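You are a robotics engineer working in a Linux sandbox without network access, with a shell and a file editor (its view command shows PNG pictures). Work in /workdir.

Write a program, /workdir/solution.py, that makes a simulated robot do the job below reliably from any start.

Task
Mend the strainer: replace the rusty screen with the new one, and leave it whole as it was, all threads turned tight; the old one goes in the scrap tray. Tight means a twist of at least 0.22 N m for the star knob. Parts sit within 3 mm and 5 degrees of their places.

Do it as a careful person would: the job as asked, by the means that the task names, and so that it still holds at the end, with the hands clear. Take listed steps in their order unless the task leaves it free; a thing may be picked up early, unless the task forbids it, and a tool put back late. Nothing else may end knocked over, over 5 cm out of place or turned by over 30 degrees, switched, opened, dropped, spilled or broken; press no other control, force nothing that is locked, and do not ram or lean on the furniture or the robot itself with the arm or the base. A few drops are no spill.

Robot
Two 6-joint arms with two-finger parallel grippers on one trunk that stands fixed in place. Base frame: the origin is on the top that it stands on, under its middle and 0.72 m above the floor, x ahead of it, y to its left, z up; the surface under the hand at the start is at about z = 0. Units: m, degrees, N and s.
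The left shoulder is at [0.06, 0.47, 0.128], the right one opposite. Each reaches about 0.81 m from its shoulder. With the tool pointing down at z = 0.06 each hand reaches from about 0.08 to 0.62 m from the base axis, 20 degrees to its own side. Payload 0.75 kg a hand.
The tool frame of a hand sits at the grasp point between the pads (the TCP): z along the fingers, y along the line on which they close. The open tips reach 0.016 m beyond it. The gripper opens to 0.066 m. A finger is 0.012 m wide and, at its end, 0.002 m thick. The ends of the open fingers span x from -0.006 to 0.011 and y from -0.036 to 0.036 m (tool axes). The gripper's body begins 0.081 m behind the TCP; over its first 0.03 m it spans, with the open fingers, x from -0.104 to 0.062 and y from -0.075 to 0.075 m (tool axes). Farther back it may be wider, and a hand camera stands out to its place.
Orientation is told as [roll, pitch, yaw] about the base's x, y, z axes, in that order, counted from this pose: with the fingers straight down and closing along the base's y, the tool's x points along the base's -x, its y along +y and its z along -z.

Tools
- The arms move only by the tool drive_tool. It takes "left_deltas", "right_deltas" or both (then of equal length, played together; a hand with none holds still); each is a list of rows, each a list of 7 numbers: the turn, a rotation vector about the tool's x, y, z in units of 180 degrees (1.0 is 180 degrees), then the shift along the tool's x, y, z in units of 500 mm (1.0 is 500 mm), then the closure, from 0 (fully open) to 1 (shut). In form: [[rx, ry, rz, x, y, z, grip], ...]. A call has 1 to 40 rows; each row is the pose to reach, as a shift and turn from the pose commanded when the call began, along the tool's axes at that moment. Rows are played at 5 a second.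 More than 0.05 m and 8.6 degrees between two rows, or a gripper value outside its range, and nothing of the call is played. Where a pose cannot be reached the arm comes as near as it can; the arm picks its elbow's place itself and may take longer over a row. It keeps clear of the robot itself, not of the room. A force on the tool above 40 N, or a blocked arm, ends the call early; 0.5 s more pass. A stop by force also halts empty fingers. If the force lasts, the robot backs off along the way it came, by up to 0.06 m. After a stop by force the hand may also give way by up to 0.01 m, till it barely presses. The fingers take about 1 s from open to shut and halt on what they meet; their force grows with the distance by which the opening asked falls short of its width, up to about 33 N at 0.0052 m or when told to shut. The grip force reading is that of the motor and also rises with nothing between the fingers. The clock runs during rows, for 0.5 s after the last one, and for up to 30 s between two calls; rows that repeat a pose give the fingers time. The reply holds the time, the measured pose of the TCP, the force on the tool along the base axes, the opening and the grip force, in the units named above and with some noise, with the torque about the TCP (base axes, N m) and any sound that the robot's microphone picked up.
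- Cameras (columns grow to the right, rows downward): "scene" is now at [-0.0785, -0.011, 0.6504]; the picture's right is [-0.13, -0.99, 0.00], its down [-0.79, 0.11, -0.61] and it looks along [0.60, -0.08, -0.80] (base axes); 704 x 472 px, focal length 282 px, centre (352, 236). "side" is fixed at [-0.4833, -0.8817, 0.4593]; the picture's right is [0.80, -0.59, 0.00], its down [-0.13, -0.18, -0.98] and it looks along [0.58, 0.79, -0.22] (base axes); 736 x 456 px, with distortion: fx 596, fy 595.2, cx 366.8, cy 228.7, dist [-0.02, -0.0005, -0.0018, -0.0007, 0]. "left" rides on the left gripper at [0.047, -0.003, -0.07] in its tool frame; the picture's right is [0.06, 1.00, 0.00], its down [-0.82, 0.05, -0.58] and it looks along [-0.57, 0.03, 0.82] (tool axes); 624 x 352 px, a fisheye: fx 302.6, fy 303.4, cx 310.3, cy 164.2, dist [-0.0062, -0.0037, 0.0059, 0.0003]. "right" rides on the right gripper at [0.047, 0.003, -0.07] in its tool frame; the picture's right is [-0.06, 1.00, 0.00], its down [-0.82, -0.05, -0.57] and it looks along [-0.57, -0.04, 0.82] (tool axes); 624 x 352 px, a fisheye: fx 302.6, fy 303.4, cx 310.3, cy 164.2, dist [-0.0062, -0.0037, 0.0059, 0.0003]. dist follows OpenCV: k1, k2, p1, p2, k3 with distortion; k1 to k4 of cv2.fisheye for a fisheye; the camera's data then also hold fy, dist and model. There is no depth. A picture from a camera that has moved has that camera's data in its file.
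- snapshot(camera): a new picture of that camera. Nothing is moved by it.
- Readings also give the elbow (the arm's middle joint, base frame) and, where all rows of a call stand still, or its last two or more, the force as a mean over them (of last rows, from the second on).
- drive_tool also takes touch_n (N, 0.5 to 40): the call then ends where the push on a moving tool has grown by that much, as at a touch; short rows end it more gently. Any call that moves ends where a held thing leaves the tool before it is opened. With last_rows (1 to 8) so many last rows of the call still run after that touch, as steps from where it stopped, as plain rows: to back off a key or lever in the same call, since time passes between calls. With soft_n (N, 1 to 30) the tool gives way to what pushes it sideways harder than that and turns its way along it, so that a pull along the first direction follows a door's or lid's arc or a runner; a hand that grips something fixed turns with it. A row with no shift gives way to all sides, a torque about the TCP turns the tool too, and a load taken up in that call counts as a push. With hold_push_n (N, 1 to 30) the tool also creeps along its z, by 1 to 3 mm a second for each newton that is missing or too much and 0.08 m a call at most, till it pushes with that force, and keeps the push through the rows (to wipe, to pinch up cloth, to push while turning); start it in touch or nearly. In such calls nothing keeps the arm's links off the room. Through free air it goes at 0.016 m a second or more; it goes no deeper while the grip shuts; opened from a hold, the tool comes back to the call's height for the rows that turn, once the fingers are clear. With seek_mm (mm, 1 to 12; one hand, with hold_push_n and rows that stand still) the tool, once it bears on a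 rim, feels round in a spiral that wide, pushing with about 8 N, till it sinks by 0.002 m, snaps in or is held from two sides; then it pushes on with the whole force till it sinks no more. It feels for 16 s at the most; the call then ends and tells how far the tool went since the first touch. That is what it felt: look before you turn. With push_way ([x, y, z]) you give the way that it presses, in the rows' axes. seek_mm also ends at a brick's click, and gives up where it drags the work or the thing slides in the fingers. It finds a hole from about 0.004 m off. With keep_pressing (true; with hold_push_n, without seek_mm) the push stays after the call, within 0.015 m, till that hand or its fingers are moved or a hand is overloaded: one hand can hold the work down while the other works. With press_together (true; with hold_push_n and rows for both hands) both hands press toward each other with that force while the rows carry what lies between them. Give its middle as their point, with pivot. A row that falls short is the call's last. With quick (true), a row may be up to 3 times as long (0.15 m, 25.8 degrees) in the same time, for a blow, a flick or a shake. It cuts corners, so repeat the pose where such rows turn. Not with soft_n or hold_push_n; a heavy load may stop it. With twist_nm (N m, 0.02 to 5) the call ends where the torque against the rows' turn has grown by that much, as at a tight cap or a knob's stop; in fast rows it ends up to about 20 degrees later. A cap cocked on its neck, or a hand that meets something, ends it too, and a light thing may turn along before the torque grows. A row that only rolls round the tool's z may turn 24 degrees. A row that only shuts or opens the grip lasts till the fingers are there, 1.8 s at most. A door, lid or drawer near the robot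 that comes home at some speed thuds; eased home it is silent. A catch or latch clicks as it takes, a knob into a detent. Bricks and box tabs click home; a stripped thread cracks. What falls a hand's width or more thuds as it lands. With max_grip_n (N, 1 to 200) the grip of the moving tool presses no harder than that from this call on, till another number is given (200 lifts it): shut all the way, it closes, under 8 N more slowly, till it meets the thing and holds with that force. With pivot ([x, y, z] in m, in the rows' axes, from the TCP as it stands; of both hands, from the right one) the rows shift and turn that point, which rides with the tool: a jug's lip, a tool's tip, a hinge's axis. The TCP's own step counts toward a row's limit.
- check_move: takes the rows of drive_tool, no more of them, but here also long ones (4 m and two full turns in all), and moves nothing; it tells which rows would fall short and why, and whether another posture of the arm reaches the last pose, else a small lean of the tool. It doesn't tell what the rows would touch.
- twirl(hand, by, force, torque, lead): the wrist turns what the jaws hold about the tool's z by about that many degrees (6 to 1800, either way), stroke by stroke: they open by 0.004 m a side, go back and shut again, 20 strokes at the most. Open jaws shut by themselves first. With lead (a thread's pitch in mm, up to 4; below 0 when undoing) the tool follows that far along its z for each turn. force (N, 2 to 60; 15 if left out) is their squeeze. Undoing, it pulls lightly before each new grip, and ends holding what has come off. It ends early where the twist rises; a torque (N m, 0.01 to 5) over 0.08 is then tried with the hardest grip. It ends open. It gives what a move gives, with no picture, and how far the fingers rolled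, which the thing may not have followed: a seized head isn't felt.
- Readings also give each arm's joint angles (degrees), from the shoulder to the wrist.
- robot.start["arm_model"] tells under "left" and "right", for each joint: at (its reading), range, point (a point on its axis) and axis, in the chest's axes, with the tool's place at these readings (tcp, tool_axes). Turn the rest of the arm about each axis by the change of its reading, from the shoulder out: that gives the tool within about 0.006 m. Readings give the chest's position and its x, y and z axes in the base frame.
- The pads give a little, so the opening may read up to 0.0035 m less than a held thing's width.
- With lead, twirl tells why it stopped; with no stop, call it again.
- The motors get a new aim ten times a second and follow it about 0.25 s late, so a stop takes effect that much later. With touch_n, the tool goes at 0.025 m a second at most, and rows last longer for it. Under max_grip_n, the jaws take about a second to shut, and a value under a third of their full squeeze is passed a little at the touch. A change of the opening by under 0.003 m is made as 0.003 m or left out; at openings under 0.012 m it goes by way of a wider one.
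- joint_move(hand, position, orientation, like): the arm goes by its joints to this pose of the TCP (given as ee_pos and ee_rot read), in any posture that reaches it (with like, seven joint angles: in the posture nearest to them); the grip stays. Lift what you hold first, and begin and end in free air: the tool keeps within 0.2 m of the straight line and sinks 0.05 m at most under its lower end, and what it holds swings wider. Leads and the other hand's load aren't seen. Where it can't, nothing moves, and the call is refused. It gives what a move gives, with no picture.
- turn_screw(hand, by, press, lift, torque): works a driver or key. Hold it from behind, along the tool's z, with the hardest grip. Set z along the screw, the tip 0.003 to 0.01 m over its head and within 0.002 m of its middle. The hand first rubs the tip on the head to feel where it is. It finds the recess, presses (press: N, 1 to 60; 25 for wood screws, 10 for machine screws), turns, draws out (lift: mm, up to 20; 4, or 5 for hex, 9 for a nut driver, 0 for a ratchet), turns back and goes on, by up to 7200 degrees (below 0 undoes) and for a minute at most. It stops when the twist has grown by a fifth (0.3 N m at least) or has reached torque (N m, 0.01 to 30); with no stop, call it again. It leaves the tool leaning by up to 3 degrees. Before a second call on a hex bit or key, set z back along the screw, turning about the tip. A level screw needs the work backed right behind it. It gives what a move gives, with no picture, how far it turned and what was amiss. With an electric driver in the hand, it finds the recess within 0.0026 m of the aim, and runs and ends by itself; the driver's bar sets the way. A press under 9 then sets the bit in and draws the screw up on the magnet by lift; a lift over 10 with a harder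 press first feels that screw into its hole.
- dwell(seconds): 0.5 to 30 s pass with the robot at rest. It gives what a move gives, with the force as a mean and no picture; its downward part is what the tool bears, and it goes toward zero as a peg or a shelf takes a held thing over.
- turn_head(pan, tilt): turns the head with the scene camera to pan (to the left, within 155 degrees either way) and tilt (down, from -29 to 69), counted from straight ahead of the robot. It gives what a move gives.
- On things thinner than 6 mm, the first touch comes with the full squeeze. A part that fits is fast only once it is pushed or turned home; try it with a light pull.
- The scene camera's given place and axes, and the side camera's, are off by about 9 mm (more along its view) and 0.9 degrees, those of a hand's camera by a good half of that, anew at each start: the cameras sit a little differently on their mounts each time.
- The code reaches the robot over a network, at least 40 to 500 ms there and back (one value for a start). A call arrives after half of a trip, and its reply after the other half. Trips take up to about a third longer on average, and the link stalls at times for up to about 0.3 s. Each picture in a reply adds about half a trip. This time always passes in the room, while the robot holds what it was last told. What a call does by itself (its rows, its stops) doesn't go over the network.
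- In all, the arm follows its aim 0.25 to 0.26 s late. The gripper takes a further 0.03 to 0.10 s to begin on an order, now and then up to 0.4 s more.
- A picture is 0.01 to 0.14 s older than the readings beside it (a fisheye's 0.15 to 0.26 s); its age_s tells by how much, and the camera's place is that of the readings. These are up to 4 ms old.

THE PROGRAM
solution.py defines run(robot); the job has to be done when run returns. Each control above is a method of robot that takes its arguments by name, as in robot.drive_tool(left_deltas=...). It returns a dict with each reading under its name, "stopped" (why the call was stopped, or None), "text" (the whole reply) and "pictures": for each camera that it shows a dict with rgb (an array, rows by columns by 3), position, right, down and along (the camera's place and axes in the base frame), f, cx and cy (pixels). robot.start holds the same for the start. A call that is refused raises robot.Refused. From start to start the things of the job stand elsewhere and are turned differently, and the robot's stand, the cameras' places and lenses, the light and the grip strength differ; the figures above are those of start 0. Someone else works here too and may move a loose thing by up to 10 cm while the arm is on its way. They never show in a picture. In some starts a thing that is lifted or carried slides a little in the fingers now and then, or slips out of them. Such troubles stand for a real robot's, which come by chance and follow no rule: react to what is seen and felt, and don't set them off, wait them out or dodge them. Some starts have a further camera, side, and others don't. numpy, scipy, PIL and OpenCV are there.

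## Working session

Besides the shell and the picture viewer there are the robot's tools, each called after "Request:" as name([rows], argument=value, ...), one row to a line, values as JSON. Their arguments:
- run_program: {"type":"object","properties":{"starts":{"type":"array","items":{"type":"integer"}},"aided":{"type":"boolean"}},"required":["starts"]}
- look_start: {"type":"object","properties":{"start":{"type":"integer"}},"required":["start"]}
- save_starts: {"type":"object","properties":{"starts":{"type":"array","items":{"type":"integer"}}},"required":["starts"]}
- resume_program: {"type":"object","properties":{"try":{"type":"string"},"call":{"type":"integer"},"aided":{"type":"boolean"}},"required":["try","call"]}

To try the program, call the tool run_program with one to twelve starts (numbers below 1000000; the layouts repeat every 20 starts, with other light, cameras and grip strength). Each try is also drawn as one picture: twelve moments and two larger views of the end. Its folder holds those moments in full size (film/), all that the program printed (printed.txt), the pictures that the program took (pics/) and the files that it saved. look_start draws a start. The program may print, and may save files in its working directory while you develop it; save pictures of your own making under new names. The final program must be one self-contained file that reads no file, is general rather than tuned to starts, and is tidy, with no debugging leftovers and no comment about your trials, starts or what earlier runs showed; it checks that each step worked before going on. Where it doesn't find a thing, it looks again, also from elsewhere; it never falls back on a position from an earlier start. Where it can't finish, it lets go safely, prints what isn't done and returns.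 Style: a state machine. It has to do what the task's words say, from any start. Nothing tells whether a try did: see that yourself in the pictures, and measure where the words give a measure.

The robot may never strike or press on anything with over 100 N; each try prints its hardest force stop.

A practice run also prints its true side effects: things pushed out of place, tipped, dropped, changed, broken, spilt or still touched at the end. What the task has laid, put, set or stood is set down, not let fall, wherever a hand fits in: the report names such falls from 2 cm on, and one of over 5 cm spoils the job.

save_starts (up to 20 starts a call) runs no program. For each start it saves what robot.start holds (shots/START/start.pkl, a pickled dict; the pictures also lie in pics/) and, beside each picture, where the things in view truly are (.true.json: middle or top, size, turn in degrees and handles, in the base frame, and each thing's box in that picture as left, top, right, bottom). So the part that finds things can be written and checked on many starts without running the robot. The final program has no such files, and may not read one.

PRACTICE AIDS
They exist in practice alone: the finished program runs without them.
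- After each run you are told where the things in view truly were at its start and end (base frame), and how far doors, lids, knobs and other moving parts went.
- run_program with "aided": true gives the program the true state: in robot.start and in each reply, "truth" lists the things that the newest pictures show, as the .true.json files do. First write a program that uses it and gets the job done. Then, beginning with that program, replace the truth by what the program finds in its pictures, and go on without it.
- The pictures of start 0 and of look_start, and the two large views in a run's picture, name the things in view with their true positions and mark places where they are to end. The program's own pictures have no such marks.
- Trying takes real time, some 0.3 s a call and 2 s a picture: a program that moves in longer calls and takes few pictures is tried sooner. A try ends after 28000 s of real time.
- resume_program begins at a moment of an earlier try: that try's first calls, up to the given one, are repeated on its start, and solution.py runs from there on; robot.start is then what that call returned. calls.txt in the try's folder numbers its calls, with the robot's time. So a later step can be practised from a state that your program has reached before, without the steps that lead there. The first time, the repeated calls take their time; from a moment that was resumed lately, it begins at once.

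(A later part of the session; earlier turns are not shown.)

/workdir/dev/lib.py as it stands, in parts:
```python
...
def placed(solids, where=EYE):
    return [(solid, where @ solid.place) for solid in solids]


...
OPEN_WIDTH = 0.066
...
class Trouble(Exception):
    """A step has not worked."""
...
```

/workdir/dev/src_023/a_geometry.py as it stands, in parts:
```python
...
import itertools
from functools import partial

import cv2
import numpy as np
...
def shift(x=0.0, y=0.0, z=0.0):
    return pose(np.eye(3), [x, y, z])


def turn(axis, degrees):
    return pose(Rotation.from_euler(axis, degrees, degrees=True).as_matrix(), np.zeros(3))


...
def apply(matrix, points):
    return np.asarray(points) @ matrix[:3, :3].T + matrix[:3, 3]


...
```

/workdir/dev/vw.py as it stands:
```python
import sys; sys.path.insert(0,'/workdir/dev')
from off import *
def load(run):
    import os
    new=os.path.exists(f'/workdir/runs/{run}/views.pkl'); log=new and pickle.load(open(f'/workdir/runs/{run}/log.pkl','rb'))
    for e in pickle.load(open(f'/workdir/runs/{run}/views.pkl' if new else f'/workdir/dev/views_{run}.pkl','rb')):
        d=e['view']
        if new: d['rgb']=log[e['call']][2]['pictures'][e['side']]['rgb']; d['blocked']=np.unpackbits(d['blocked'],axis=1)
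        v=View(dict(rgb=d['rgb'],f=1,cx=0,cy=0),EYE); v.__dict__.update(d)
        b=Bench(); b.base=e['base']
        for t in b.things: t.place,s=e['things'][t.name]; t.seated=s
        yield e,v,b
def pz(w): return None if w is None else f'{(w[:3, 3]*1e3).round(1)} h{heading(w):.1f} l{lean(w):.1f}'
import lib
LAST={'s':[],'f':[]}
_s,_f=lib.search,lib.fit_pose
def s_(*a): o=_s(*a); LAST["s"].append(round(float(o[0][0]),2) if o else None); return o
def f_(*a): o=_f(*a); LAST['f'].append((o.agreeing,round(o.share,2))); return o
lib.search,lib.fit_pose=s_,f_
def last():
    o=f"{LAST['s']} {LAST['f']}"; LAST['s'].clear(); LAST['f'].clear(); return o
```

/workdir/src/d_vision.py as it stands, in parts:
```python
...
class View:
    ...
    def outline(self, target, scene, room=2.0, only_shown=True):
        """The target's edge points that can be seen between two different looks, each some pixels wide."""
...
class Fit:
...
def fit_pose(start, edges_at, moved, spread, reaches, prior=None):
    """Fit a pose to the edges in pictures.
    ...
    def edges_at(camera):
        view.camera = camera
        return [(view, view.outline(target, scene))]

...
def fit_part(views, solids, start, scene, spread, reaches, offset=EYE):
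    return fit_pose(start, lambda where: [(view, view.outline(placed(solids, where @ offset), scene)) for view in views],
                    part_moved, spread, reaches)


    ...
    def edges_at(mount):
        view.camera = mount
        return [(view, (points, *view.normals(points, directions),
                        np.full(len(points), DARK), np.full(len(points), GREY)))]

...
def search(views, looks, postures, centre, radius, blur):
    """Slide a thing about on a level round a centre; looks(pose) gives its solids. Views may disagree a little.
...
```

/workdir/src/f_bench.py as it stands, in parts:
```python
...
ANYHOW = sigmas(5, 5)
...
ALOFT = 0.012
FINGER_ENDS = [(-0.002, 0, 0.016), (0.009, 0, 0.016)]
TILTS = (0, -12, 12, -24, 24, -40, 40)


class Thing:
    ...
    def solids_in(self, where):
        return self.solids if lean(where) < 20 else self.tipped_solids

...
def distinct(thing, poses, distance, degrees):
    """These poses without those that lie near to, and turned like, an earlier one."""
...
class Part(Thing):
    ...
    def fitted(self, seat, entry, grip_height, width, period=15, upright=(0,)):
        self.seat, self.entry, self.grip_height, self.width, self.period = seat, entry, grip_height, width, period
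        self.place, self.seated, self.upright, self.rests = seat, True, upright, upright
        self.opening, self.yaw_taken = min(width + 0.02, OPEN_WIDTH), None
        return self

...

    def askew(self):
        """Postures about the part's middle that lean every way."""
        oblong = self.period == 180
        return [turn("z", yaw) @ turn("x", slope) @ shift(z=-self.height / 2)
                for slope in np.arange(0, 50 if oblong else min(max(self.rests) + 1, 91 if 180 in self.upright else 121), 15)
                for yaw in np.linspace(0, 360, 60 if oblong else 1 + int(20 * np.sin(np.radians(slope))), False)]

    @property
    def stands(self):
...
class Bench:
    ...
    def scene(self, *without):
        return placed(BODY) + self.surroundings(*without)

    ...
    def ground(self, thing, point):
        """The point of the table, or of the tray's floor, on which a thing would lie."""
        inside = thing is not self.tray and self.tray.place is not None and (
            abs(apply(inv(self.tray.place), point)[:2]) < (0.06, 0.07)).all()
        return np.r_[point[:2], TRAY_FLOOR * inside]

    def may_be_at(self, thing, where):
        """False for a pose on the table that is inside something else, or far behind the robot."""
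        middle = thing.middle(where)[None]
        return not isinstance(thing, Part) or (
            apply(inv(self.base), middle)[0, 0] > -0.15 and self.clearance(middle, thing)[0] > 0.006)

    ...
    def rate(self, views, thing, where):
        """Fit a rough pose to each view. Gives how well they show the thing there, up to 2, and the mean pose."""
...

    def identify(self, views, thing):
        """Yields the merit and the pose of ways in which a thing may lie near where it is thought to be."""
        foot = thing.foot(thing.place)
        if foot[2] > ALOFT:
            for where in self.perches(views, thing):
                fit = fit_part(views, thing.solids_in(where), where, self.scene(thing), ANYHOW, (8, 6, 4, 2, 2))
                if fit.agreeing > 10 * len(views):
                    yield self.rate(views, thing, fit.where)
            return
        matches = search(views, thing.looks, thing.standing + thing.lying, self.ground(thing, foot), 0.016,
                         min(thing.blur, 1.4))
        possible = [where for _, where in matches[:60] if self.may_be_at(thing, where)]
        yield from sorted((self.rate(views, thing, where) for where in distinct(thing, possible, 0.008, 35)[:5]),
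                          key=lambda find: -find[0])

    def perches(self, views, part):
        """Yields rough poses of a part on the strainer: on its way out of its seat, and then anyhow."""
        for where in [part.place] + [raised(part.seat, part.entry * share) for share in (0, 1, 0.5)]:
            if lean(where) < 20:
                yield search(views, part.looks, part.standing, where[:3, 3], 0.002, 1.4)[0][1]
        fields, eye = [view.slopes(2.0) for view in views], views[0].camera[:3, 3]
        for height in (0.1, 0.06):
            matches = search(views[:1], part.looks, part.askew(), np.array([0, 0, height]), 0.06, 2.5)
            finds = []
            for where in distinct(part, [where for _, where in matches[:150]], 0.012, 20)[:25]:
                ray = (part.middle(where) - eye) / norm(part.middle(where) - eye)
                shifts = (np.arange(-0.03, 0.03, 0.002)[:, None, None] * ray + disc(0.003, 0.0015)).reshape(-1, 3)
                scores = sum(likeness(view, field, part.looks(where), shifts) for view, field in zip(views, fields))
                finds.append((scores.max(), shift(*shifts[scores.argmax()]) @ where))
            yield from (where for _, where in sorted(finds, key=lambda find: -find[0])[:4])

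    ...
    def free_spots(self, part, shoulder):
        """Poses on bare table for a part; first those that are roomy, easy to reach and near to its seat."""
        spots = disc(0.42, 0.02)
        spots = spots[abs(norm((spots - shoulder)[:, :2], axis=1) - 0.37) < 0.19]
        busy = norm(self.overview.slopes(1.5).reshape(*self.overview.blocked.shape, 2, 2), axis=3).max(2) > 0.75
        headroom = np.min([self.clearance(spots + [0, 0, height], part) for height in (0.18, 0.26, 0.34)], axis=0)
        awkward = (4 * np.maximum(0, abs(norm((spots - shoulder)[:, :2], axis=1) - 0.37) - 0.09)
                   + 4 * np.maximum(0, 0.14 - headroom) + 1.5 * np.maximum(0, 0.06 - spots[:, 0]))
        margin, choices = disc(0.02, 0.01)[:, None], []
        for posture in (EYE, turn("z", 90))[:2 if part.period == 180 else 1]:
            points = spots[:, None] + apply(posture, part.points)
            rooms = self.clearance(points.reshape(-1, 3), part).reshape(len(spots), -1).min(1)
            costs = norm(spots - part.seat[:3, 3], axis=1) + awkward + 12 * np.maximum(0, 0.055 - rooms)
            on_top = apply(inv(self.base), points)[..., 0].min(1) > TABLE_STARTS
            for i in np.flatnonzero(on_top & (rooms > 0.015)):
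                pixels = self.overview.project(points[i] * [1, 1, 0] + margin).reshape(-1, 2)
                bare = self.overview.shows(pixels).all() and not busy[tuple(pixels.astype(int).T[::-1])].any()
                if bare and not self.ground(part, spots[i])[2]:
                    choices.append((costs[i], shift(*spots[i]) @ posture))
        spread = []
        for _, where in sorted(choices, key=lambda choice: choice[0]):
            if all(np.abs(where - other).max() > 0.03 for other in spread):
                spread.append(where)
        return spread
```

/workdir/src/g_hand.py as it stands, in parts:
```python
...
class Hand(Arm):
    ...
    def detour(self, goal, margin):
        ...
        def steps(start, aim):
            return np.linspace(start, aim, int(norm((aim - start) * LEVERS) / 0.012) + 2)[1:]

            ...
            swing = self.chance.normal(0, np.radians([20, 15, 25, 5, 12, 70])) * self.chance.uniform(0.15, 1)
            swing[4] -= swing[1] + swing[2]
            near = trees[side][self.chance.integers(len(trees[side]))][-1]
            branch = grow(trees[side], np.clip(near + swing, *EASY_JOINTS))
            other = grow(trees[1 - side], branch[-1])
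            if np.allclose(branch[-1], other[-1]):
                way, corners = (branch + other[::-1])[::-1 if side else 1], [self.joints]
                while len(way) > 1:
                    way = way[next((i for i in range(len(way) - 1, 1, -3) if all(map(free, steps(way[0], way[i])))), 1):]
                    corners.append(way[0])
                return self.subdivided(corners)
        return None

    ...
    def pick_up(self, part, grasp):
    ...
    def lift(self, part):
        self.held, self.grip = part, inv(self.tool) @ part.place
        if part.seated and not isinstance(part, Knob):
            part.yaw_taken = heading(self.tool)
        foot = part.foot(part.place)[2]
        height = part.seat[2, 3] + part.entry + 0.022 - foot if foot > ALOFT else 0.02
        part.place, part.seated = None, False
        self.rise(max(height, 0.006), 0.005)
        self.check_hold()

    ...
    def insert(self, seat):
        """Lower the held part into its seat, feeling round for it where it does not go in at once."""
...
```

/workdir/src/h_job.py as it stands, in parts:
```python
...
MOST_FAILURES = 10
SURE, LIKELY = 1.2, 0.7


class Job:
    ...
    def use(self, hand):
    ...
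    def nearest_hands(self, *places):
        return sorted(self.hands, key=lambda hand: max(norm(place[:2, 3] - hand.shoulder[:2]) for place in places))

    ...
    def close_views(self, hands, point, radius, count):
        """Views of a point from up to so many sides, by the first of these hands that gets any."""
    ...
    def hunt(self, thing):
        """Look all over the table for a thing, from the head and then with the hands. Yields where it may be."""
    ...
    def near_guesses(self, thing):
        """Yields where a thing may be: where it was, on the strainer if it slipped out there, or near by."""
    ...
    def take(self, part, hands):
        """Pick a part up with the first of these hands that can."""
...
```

```bash
cd /workdir && cat dev/trace.py dev/inject.py dev/hook.py dev/ed.py dev/t46.py
```

```text
# ---- dev trace
import time, traceback
_job = {}
def _truth_of(h, part):
    names = {'cover': 'strainer cover'}.get(part.name, 'star knob' if 'knob' in part.name else part.name)
    for e in h.robot.log[::-1][:10]:
        t = [x for x in truth(e[2], names) if 'centre' in x] if 'truth' in e[2] else []
        if t and 'c' in _job: return [((np.array(x['centre']) - _job['c']) * 1000).round().astype(int).tolist() + [x['yaw'], x['tilt']] for x in t]
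def P(r, *a):
    if r.live: print(len(r.log) - 1, 't%d' % _job.get('clock', 0), *a, file=_job['f'], flush=True)
def wrap_m(cls, name, fn):
    old = getattr(cls, name); static = isinstance(cls.__dict__[name], staticmethod)
    def g(*a, **k):
        out = old(*a, **k); fn(out, *a, **k); return out
    setattr(cls, name, staticmethod(g) if static else g)
def mm(x): return None if x is None else (np.asarray(x) * 1000).round(1)
def pz(w): return None if w is None else f'{mm(w[:3, 3])} h{heading(w):.1f} l{lean(w):.1f}'
class Late(BaseException): pass
LIMIT = 2400
def _read(out, s, reply):
    _job['clock'] = reply.get('clock', 0)
    if _job['clock'] > LIMIT: raise Late()
wrap_m(Arm, 'read', _read)
wrap_m(Arm, 'settle', lambda o, s, t, w, p=EYE, **k: P(s.robot, 'settle', mm(s.off(t, p)), np.degrees(s.sag).round(1)))
wrap_m(Hand, 'try_to_go', lambda o, s, *a, **k: P(s.robot, s.side, 'go', pz(o), 'off', o is not None and mm(s.off(o)), 'w', s.width, np.degrees(s.joints).round()))
wrap_m(Bench, 'tray_floor', lambda o, s, *a: P(_job['r'], 'tray_floor', np.round(o, 3)))
wrap_m(Job, 'screw_on', lambda o, s, k: P(_job['r'], 'screwed', k.name))
wrap_m(Hand, 'tighten', lambda o, s, t: P(s.robot, 'tighten', o, t, [k.turns for k in s.bench.knobs]))
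wrap_m(Hand, 'let_go', lambda o, s: P(s.robot, 'let go', pz(s.tool)))
wrap_m(Hand, 'sink', lambda o, s, t, *a: P(s.robot, 'sink', mm(s.off(t)), 'F', s.reply[s.side + '_ft_force']))
wrap_m(Hand, 'lift', lambda o, s, p: P(s.robot, 'lift', p.name, 'grip', pz(s.grip), 'w', s.width))
wrap_m(Hand, 'regauge', lambda o, s: P(s.robot, 'regauge', o, pz(s.grip), 'part', pz(s.tool @ s.grip), _truth_of(s, s.held)))
wrap_m(Hand, 'lower_into', lambda o, s, seat, e: P(s.robot, 'in seat', mm((s.tool @ s.grip - seat)[:3, 3]), 'F', s.reply[s.side + '_ft_force'], _truth_of(s, s.held)))
wrap_m(Hand, 'sweep', lambda o, s, p: P(s.robot, 'sweep', np.round(o)))
wrap_m(Hand, 'tug', lambda o, s: P(s.robot, 'tug', o, pz(s.tool)))
wrap_m(Arm, 'nudge_by', lambda o, s, st, **k: ('twist_nm' in k or len(st) == 3) and P(s.robot, 'twist', s.twist, 'yaw %.1f' % heading(s.tool), mm(s.tool[:3, 3]), s.force, (s.reply['stopped'] or '')[:80], _truth_of(s, _job['job'].bench.knobs[0])))
_spot = Bench.spot
def spot(s, v, t, *a):
    _job['scores'] = []; o = _spot(s, v, t, *a)
    P(_job['r'], 'spot', t.name, [pz(x) for x in o], _job.get('scores'), _truth_of(_job['job'].hand, t)); return o
Bench.spot = spot
_track = Bench.track
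def track(*a):
    _job['scores'] = []; return _track(*a)
Bench.track = track
wrap_m(Bench, 'track', lambda o, s, v, t: P(_job['r'], 'track', t.name, pz(o), _job.get('scores'), _job.get('fit'), _truth_of(_job['job'].hand, t)))
wrap_m(Bench, 'rate', lambda o, s, v, t, w: o[0] > .5 and P(_job['r'], '  rate', t.name, len(v), '%.2f' % o[0], mm(t.middle(o[1])), 'h%.0f l%.0f' % (heading(o[1]), lean(o[1]))))
wrap_m(Job, 'locate', lambda o, s, t, *a: P(_job['r'], 'located', t.name, mm(t.middle(t.place)), 'h%.0f l%.0f' % (heading(t.place), lean(t.place)), _truth_of(s.hand, t)))
wrap_m(Hand, 'detour', lambda o, s, *a: P(s.robot, 'detour', o and len(o)))
wrap_m(Arm, 'sight', lambda o, s, *a: P(s.robot, 'sight', o, _job.get('fit'), 'nudge', mm((s.nudge @ s.tool - s.tool)[:3, 3])))
wrap_m(Job, '__init__', lambda o, s, r: _job.update(job=s))
_search, _fit_pose, _run = search, fit_pose, run
def search(*a):
    o = _search(*a); _job.setdefault('scores', []).append(o and round(float(o[0][0]), 2)); return o
def fit_pose(*a):
    o = _fit_pose(*a); _job['fit'] = (o.agreeing, round(o.share, 2)); return o
_print = print
def print(*a, **k):
    if 'file' in k: return _print(*a, **k)
    if _job['r'].live:
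        if not a[0].startswith('done'): _print(len(_job['r'].log) - 1, *a)
        P(_job['r'], '##', *a)
_views = []
def _look(v, s):
    d = dict(v.__dict__); d.pop('image'); d.pop('rgb'); d['blocked'] = np.packbits(d['blocked'], axis=1)
    _views.append(dict(call=len(s.robot.log) - 1, view=d, side=s.side, tool=s.tool, base=s.bench.base, held=s.held and s.held.name, grip=s.grip,
                       things={t.name: (t.place, getattr(t, 'seated', False)) for t in s.bench.things}))
wrap_m(Hand, 'look', _look)
wrap_m(Bench, 'sits', lambda o, s, v, p: P(_job['r'], 'sits', p.name, o, _job.get('fit'), _truth_of(_job['job'].hand, p)))
REPLAY = (None, 0)
def run(robot):
    r = _job['r'] = Logged(robot, *REPLAY); _job['f'] = open('trace.txt', 'w'); t0 = time.time()
    t = truth(r.start, 'strainer cover')
    if t: _job['c'] = np.array(t[0]['centre']) * [1, 1, 0]
    try: _run(r)
    except Late: _print('LATE')
    except Exception: _print(traceback.format_exc()[-900:])
    finally:
        r.save(); pickle.dump(_views, open('views.pkl', 'wb')); _print('calls', len(r.log), 'clock', _job.get('clock'), 'real %d' % (time.time() - t0), 'cpu %d' % time.process_time())
# ---- dev fault injection: the fingers are opened by chance during a carry
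import random
_inj = dict(left=None, n=0)
_lift = Hand.lift
def _planned_lift(s, part):
    if 'rng' not in _inj: _inj['rng'] = random.Random(int(np.abs(np.array(s.robot.start['left_ee_pos'])).sum() * 1e5) + SEED)
    r = _inj['rng']; p = CHANCE.get(part.name.split()[-1], 0)
    _inj['left'] = r.uniform(0.01, 0.16) if r.random() < p and _inj['n'] < MOST and not _inj.get('busy') else None
    return _lift(s, part)
Hand.lift = _planned_lift
_pio = Job.put_in_order
def _put_in_order(s, *a):
    _inj['busy'] = True
    try: return _pio(s, *a)
    finally: _inj['busy'] = False
Job.put_in_order = _put_in_order
def _drive_tool(s, **kw):
    key = 'left_deltas' if 'left_deltas' in kw else 'right_deltas'; h = _job['job'].hands[key[0] == 'r']
    if _inj['left'] is not None and h.held:
        rows = kw[key]; P_ = np.vstack([np.zeros(3), np.array(rows)[:, 3:6] * 0.5]); d = np.cumsum(norm(np.diff(P_, axis=0), axis=1))
        if d[-1] > _inj['left']:
            k = int(np.argmax(d > _inj['left'])); n = len(rows); rows = [list(x) for x in rows[:min(k + 3, 33)]]; rows += [list(rows[-1]) for _ in range(7)]
            for x in rows[k:k + 3]: x[6] = max(0.0, 1 - (h.held.width + 0.014) / 0.066)
            kw[key] = rows; _inj['left'] = None; _inj['n'] += 1; print('INJECT', h.held.name, 'row', k, 'of', n)
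            out = Logged.__getattr__(s, 'drive_tool')(**kw); out['stopped'] = 'injected'; return out
        else: _inj['left'] -= d[-1]
    return Logged.__getattr__(s, 'drive_tool')(**kw)
Logged.drive_tool = _drive_tool
SEED, MOST, CHANCE = 0, 3, dict(knob=0.4, bar=0.2, cover=0.4, screen=0.5)


# ---- dev hook
import pickle
np.set_printoptions(precision=2, suppress=True, linewidth=200)
class Logged:
    def __init__(s, robot, replay=None, upto=0):
        s._r = robot; s.Refused = robot.Refused
        s.old = pickle.load(open(f'/workdir/runs/{replay}/log.pkl', 'rb'))[:upto + 1] if replay else [('start', {}, robot.start)]
        s.start = s.old[0][2]; s.log = s.old[:1]
    @property
    def live(s): return len(s.log) >= len(s.old)
    def __getattr__(s, name):
        def f(**kw):
            if not s.live:
                e = s.old[len(s.log)]; assert e[0] == name, (len(s.log), e[0], name)
                s.log.append(e); return e[2]
            out = getattr(s._r, name)(**kw); s.log.append((name, kw, out)); return out
        return f
    def save(s): pickle.dump(s.log, open('log.pkl', 'wb'))
def show(a, tag='', more=''):
    if not a.robot.live: return
    l = a.reply; h = a.side; T = a.tool
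    print(len(a.robot.log) - 1, tag, (T[:3, 3] * 1000).round(1), 'tilt', np.degrees(T[:2, 2]).round(1), 'yaw', round(heading(T), 1), 'F', l[h + '_ft_force'], 'Tz', l[h + '_torque'][2], 'w', l[h + '_width'], l['stopped'] or '', extra(l), more)
def extra(reply):
    skip = ('left_', 'right_', 'chest', 'head', 'clock', 'left j', 'right j', 'stopped')
    return ' | '.join(x for x in reply['text'].split('\n') if not x.startswith(skip))
def truth(reply, name):
    return [t for t in reply.get('truth', {}).get('things', []) if t['name'] == name] if isinstance(reply.get('truth'), dict) else [t for t in reply.get('truth', []) if t['name'] == name]
def tr(reply, name): return [(t['centre'], t['yaw'], t['tilt']) for t in truth(reply, name) if 'centre' in t]
def roll(a, yaw, step=20, **kw):
    d = heading(a.tool) - yaw
    d = d if abs(d) > 1e-3 else 1e-3
    n = int(np.ceil(abs(d) / step))
    return a.nudge_by([turn('z', d * (i + 1) / n) for i in range(n)], **kw)
def sub(f,a,b):
    f='/workdir/'+f; s=open(f).read(); assert s.count(a)==1,(f,a,s.count(a)); open(f,'w').write(s.replace(a,b))
def cut(f,a,b,new):
    f='/workdir/'+f; s=open(f).read(); i=s.index(a); j=s.index(b,i+1) if b else len(s); open(f,'w').write(s[:i]+new+s[j:])
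from vw import *
import time
CASES=[('023_start14',[94,97,147]),('023_start6',[98,104,119]),('023_start8',[368,382,390]),('023_start4',[406,409]),('022_start8',[91,94,133]),('022_start0',[76,79,82]),('023_start0',[206,211,226]),('023_start2',[342,350,355]),('023_start11',[218,221]),('022_start2',[173,176]),('025_start114',[216,219,235])]
odd=pickle.load(open('dev/odd.pkl','rb'))+[dict(run='025_start114',name='rusty screen',p=np.array([0,0,.05]),yaw=0,tilt=0,views=[(216,)])]; cache={}
for run,calls in CASES:
    cache={e['call']:(e,v,b) for e,v,b in load(run) if e['call'] in calls}
    g=[g for g in odd if g['run']==run and calls[0] in [x[0] for x in g['views']]][0]
    views=[cache[c][1] for c in calls]; b=cache[calls[0]][2]
    th=min([t for t in b.things if g['name'] in t.name],key=lambda t:(t.seated, 0 if t.place is None else norm(t.place[:3,3]-g['p'])))
    print(run,calls,g['name'],(g['p']*1e3).round(),g['yaw'],g['tilt'])
    t=time.time(); th.place=raised(th.seat,th.entry) if g['p'][2]>.045 else shift(*g['p']*[1,1,0]+[.004,-.003,0])
    for m,p in b.identify(views,th):
        if m>.55: print('    %.2f'%m,'l%.0f h%.0f'%(lean(p),heading(p)),'err',((th.middle(p)-g['p'])*1e3).round(),'t',round(time.time()-t))
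```

```bash
cd /workdir && sed -n 20,125p dev/src_023/h_job.py
```

```text
        self.hand = hand
        hand.learn_errors()
        self.bench.base = hand.base(hand.errors)
        return hand

    def nearest_hands(self, *places):
        return sorted(self.hands, key=lambda hand: max(norm(place[:2, 3] - hand.shoulder[:2]) for place in places))

    # -- finding things

    def overviews(self, most=None):
        for head in HEAD_POSES[:most]:
            self.withdraw()
            if head != self.head:
                self.robot.turn_head(pan=head[0], tilt=head[1])
                self.robot.dwell(seconds=0.5)
                self.head = head
            picture = self.robot.snapshot(camera="scene")["pictures"]["scene"]
            yield View(picture, self.head_base @ camera_pose(picture))

    def close_view(self, hands, point, radius, skip=0):
        """A view of a point from the first of these hands that gets one, or None."""
        for hand in hands:
            if hand.viewpoints(point, radius):
                self.use(hand).set_opening(OPEN_WIDTH)
                tools = hand.viewpoints(point, radius)
                if hand.try_to_go(tools[skip:] + tools[:skip]) is not None:
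                    return hand.look()
        return None

    def survey(self):
        bench = self.bench
        if bench.overview is None:
            self.find_strainer()
        for thing in (bench.leaflet, bench.tray, bench.new_screen):
            if thing.place is None:
                thing.place = next(self.hunt(thing), None)
            if thing.place is None:
                raise Trouble(f"the {thing.name} is not to be found")

    def find_strainer(self):
        for view in self.overviews():
            score, where = search(view, BODY, [turn("z", yaw) for yaw in range(-90, 90, 15)],
                                  np.array([0.25, 0, 0]), 0.3, 1.8)
            fit = fit_part(view, BODY, where, [], sigmas([0.01, 0.01, 10], [10, 10, 0.01]), (5, 3, 2, 2))
            if score > 0.3 and fit.share > 0.35:
                self.bench.base = self.head_base = inv(fit.where)
                self.bench.overview, view.camera = view, self.head_base @ view.camera
                for hand in self.hands:
                    hand.base_guess = self.bench.base
                return
        raise Trouble("the strainer is not to be seen")

    def scan(self, thing, centre):
        """Where a thing may lie, as a hand sees it from high over a point of the table."""
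        centre = centre * [1, 1, 0]
        view = self.close_view(self.nearest_hands(shift(*centre)), centre + [0, 0, 0.13], 0.05)
        return [] if view is None else self.bench.spot(view, thing, centre, 0.2)

    def hunt(self, thing):
        """Look all over the table for a thing, from the head and then with the hands. Yields where it may be."""
        bench = self.bench
        if thing is bench.leaflet:
            for view in self.overviews():
                yield from bench.spot(view, thing, (0.2, 0), 0.42)
            return
        for view in self.overviews(2):
            yield from bench.spot(view, thing, (0.05, 0), 0.42, 1)
        for centre in sorted(disc(0.42, 0.16), key=lambda centre: norm(centre - thing.last_seen)):
            if apply(inv(bench.base), centre)[0] > -0.1:
                yield from self.scan(thing, centre)

    def guesses(self, thing):
        """Yields where a thing may be: where it was, on the strainer if it slipped out there, near by, anywhere."""
        if thing.place is not None:
            thing.last_seen = thing.place[:3, 3]
            yield thing.place
        if isinstance(thing, Part) and norm((thing.last_seen - thing.seat[:3, 3])[:2]) < 0.04:
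            yield from (raised(thing.seat, thing.entry * share) for share in (1, 0, 0.5))
        yield from self.scan(thing, thing.last_seen)
        yield from self.hunt(thing)

    def locate(self, thing, *goals):
        """Make sure where a thing is, from close by. Gives the view that shows it."""
        for guess in self.guesses(thing):
            top = np.r_[thing.foot(guess)[:2], apply(guess, thing.points)[:, 2].max()]
            for skip in (0, 3):
                thing.place = guess
                view = self.close_view(self.nearest_hands(guess, *goals), top, thing.radius, skip)
                thing.place = None if view is None else self.bench.confirm(view, thing, guess)
                if thing.place is not None:
                    return view
        raise Trouble(f"the {thing.name} is not to be found")

    # -- moving parts

    def take(self, part, hands):
        """Pick a part up with the first of these hands that can."""
        for hand in hands:
            if hand.grasps(part, part.place):
                for grasp in self.use(hand).grasps(part, part.place)[:1]:
                    hand.pick_up(part, grasp)
                    return hand
        raise Trouble(f"there is no way to grip the {part.name}")

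    def put_in_order(self, part, *goals):
```

```bash
cd /workdir && cat > /tmp/e1.py <<'EOF'
import sys; sys.path.insert(0,'/workdir/dev'); from ed import *
cut('src/f_bench.py','    def askew(self):','    @property\n    def stands','''    def askew(self):
        """Postures about the part's middle that lean every way in which it can lodge on the strainer."""
        oblong = self.period == 180
        steepest = 45 if oblong else 90 if 180 in self.upright else min(max(self.rests), 120)
        return [turn("z", yaw) @ turn("x", slope) @ shift(z=-self.height / 2) for slope in range(0, steepest + 1, 15)
                for yaw in np.linspace(0, 360, 60 if oblong else 1 + int(20 * np.sin(np.radians(slope))), False)]

''')
cut('src/f_bench.py','    def identify(self','    def perches','''    def identify(self, views, thing, guess):
        """The merit and the pose of the likeliest way in which a thing lies near a guess."""
        foot, finds = thing.foot(guess), [(0, guess)]
        if foot[2] > ALOFT:
            for where in self.perches(views, thing, guess):
                fit = fit_part(views, thing.solids_in(where), where, self.scene(thing), ANYHOW, (8, 6, 4, 2, 2))
                if fit.agreeing > 10 * len(views):
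                    finds.append(self.rate(views, thing, fit.where))
                if finds[-1][0] > BEYOND_DOUBT:
                    break
        else:
            matches = search(views, thing.looks, thing.standing + thing.lying, self.ground(thing, foot), 0.016,
                             min(thing.blur, 1.4))
            possible = [where for _, where in matches[:60] if self.may_be_at(thing, where)]
            finds += [self.rate(views, thing, where) for where in distinct(thing, possible, 0.008, 35)[:5]]
        return max(finds, key=itemgetter(0))

''')
sub('src/f_bench.py','def perches(self, views, part):','def perches(self, views, part, guess):')
sub('src/f_bench.py','for where in [part.place] + [raised','for where in [guess] + [raised')
sub('src/f_bench.py','TILTS = (0, -12, 12, -24, 24, -40, 40)\n','TILTS = (0, -12, 12, -24, 24, -40, 40)\nLIKELY, SURE, BEYOND_DOUBT = 0.7, 1.2, 1.7\n')
sub('src/h_job.py','SURE, LIKELY = 1.2, 0.7\n','')
sub('src/a_geometry.py','from functools import partial\n','from functools import partial\nfrom operator import itemgetter\n')
cut('src/h_job.py','    def locate(self','    # -- moving parts','''    def examine(self, thing, guess, goals):
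        """Look at a guess from several sides. Gives the merit of the likeliest pose there, that pose and a view."""
        thing.place, top = guess, np.r_[thing.foot(guess)[:2], apply(guess, thing.points)[:, 2].max()]
        views = self.close_views(self.nearest_hands(guess, *goals), top, thing.radius, 3)
        thing.place = None
        return (*self.bench.identify(views, thing, guess), views[0]) if views else (0, guess, None)

    def locate(self, thing, *goals):
        """Make sure how a thing lies. Gives a view that shows it."""
        examined = []
        for guesses in itertools.chain([self.near_guesses(thing)], ([guess] for guess in self.hunt(thing))):
            finds = []
            for guess in guesses:
                if all(norm(thing.foot(guess) - foot) > 0.012 for foot in examined):
                    examined.append(thing.foot(guess))
                    finds.append(self.examine(thing, guess, goals))
                    if finds[-1][0] > SURE:
                        break
            merit, where, view = max(finds, key=itemgetter(0), default=(0, None, None))
            if merit > LIKELY:
                thing.place = where
                return view
        raise Trouble(f"the {thing.name} is not to be found")

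''')
cut('src/h_job.py','    def take(self','    def put_in_order','''    def take(self, part, hands):
        """Pick a part up with the first of these hands that can; in another way after each vain attempt."""
        attempt, part.vain_attempts = part.vain_attempts, part.vain_attempts + 1
        hands = [hand for hand in hands if hand.grasps(part, part.place)]
        for hand in hands[::-1] if attempt % 4 == 3 else hands:
            grasps = self.use(hand).grasps(part, part.place)
            if grasps:
                hand.pick_up(part, grasps[max(0, attempt - 1) % len(grasps)])
                return hand
        raise Trouble(f"there is no way to grip the {part.name}")

''')
sub('src/f_bench.py','self.opening, self.yaw_taken = min(width + 0.02, OPEN_WIDTH), None','self.opening, self.yaw_taken, self.vain_attempts = min(width + 0.02, OPEN_WIDTH), None, 0')
sub('src/g_hand.py','        part.place, part.seated = None, False\n','        part.place, part.seated, part.vain_attempts = None, False, 0\n')
sub('src/g_hand.py','''                    way = way[next((i for i in range(len(way) - 1, 1, -3) if all(map(free, steps(way[0], way[i])))), 1):]
''','''                    shortcuts = (i for i in range(len(way) - 1, 1, -3) if all(map(free, steps(way[0], way[i]))))
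                    way = way[next(shortcuts, 1):]
''')
sub('src/d_vision.py','''    return fit_pose(start, lambda where: [(view, view.outline(placed(solids, where @ offset), scene)) for view in views],
                    part_moved, spread, reaches)
''','''    def edges_at(where):
        return [(view, view.outline(placed(solids, where @ offset), scene)) for view in views]

    return fit_pose(start, edges_at, part_moved, spread, reaches)
''')
EOF
python3 /tmp/e1.py && sed -i 's/key=lambda choice: choice\[0\])/key=itemgetter(0))/' src/*.py && ./mk.sh dev/trace.py && awk 'length>120{print FILENAME": "FNR}' src/*.py; grep -n "lambda" src/*.py | head -30
```

```text
src/d_vision.py:157:                 jacobian(lambda step: (moved(view, where, points, step) * normals).sum(1), 6)[1])
src/d_vision.py:254:    return sorted(matches, key=lambda match: -match[0])
src/f_bench.py:104:        return sorted(tools, key=lambda tool: self.yaw_taken is not None
src/f_bench.py:242:            yield from (where for _, where in sorted(finds, key=lambda find: -find[0])[:4])
src/g_hand.py:94:            branch = min(tree, key=lambda branch: norm((branch[-1] - aim) * LEVERS))
src/g_hand.py:204:            self.go([tool for _, tool in sorted(choices, key=lambda choice: -choice[0])], margin)
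src/g_hand.py:280:            grasp = min(part.grasps(found), key=lambda tool: norm(to_vector(inv(wanted) @ tool)))
src/g_hand.py:408:        runs = [list(run) for is_free, run in itertools.groupby(zip(rolls, free), lambda pair: pair[1]) if is_free]
src/h_job.py:26:        return sorted(self.hands, key=lambda hand: max(norm(place[:2, 3] - hand.shoulder[:2]) for place in places))
src/h_job.py:86:        for centre in sorted(disc(0.42, 0.16), key=lambda centre: norm(centre - thing.last_seen)):
src/h_job.py:159:            hands = sorted(self.nearest_hands(part.seat), key=lambda hand: not hand.has_room_for(part))
```

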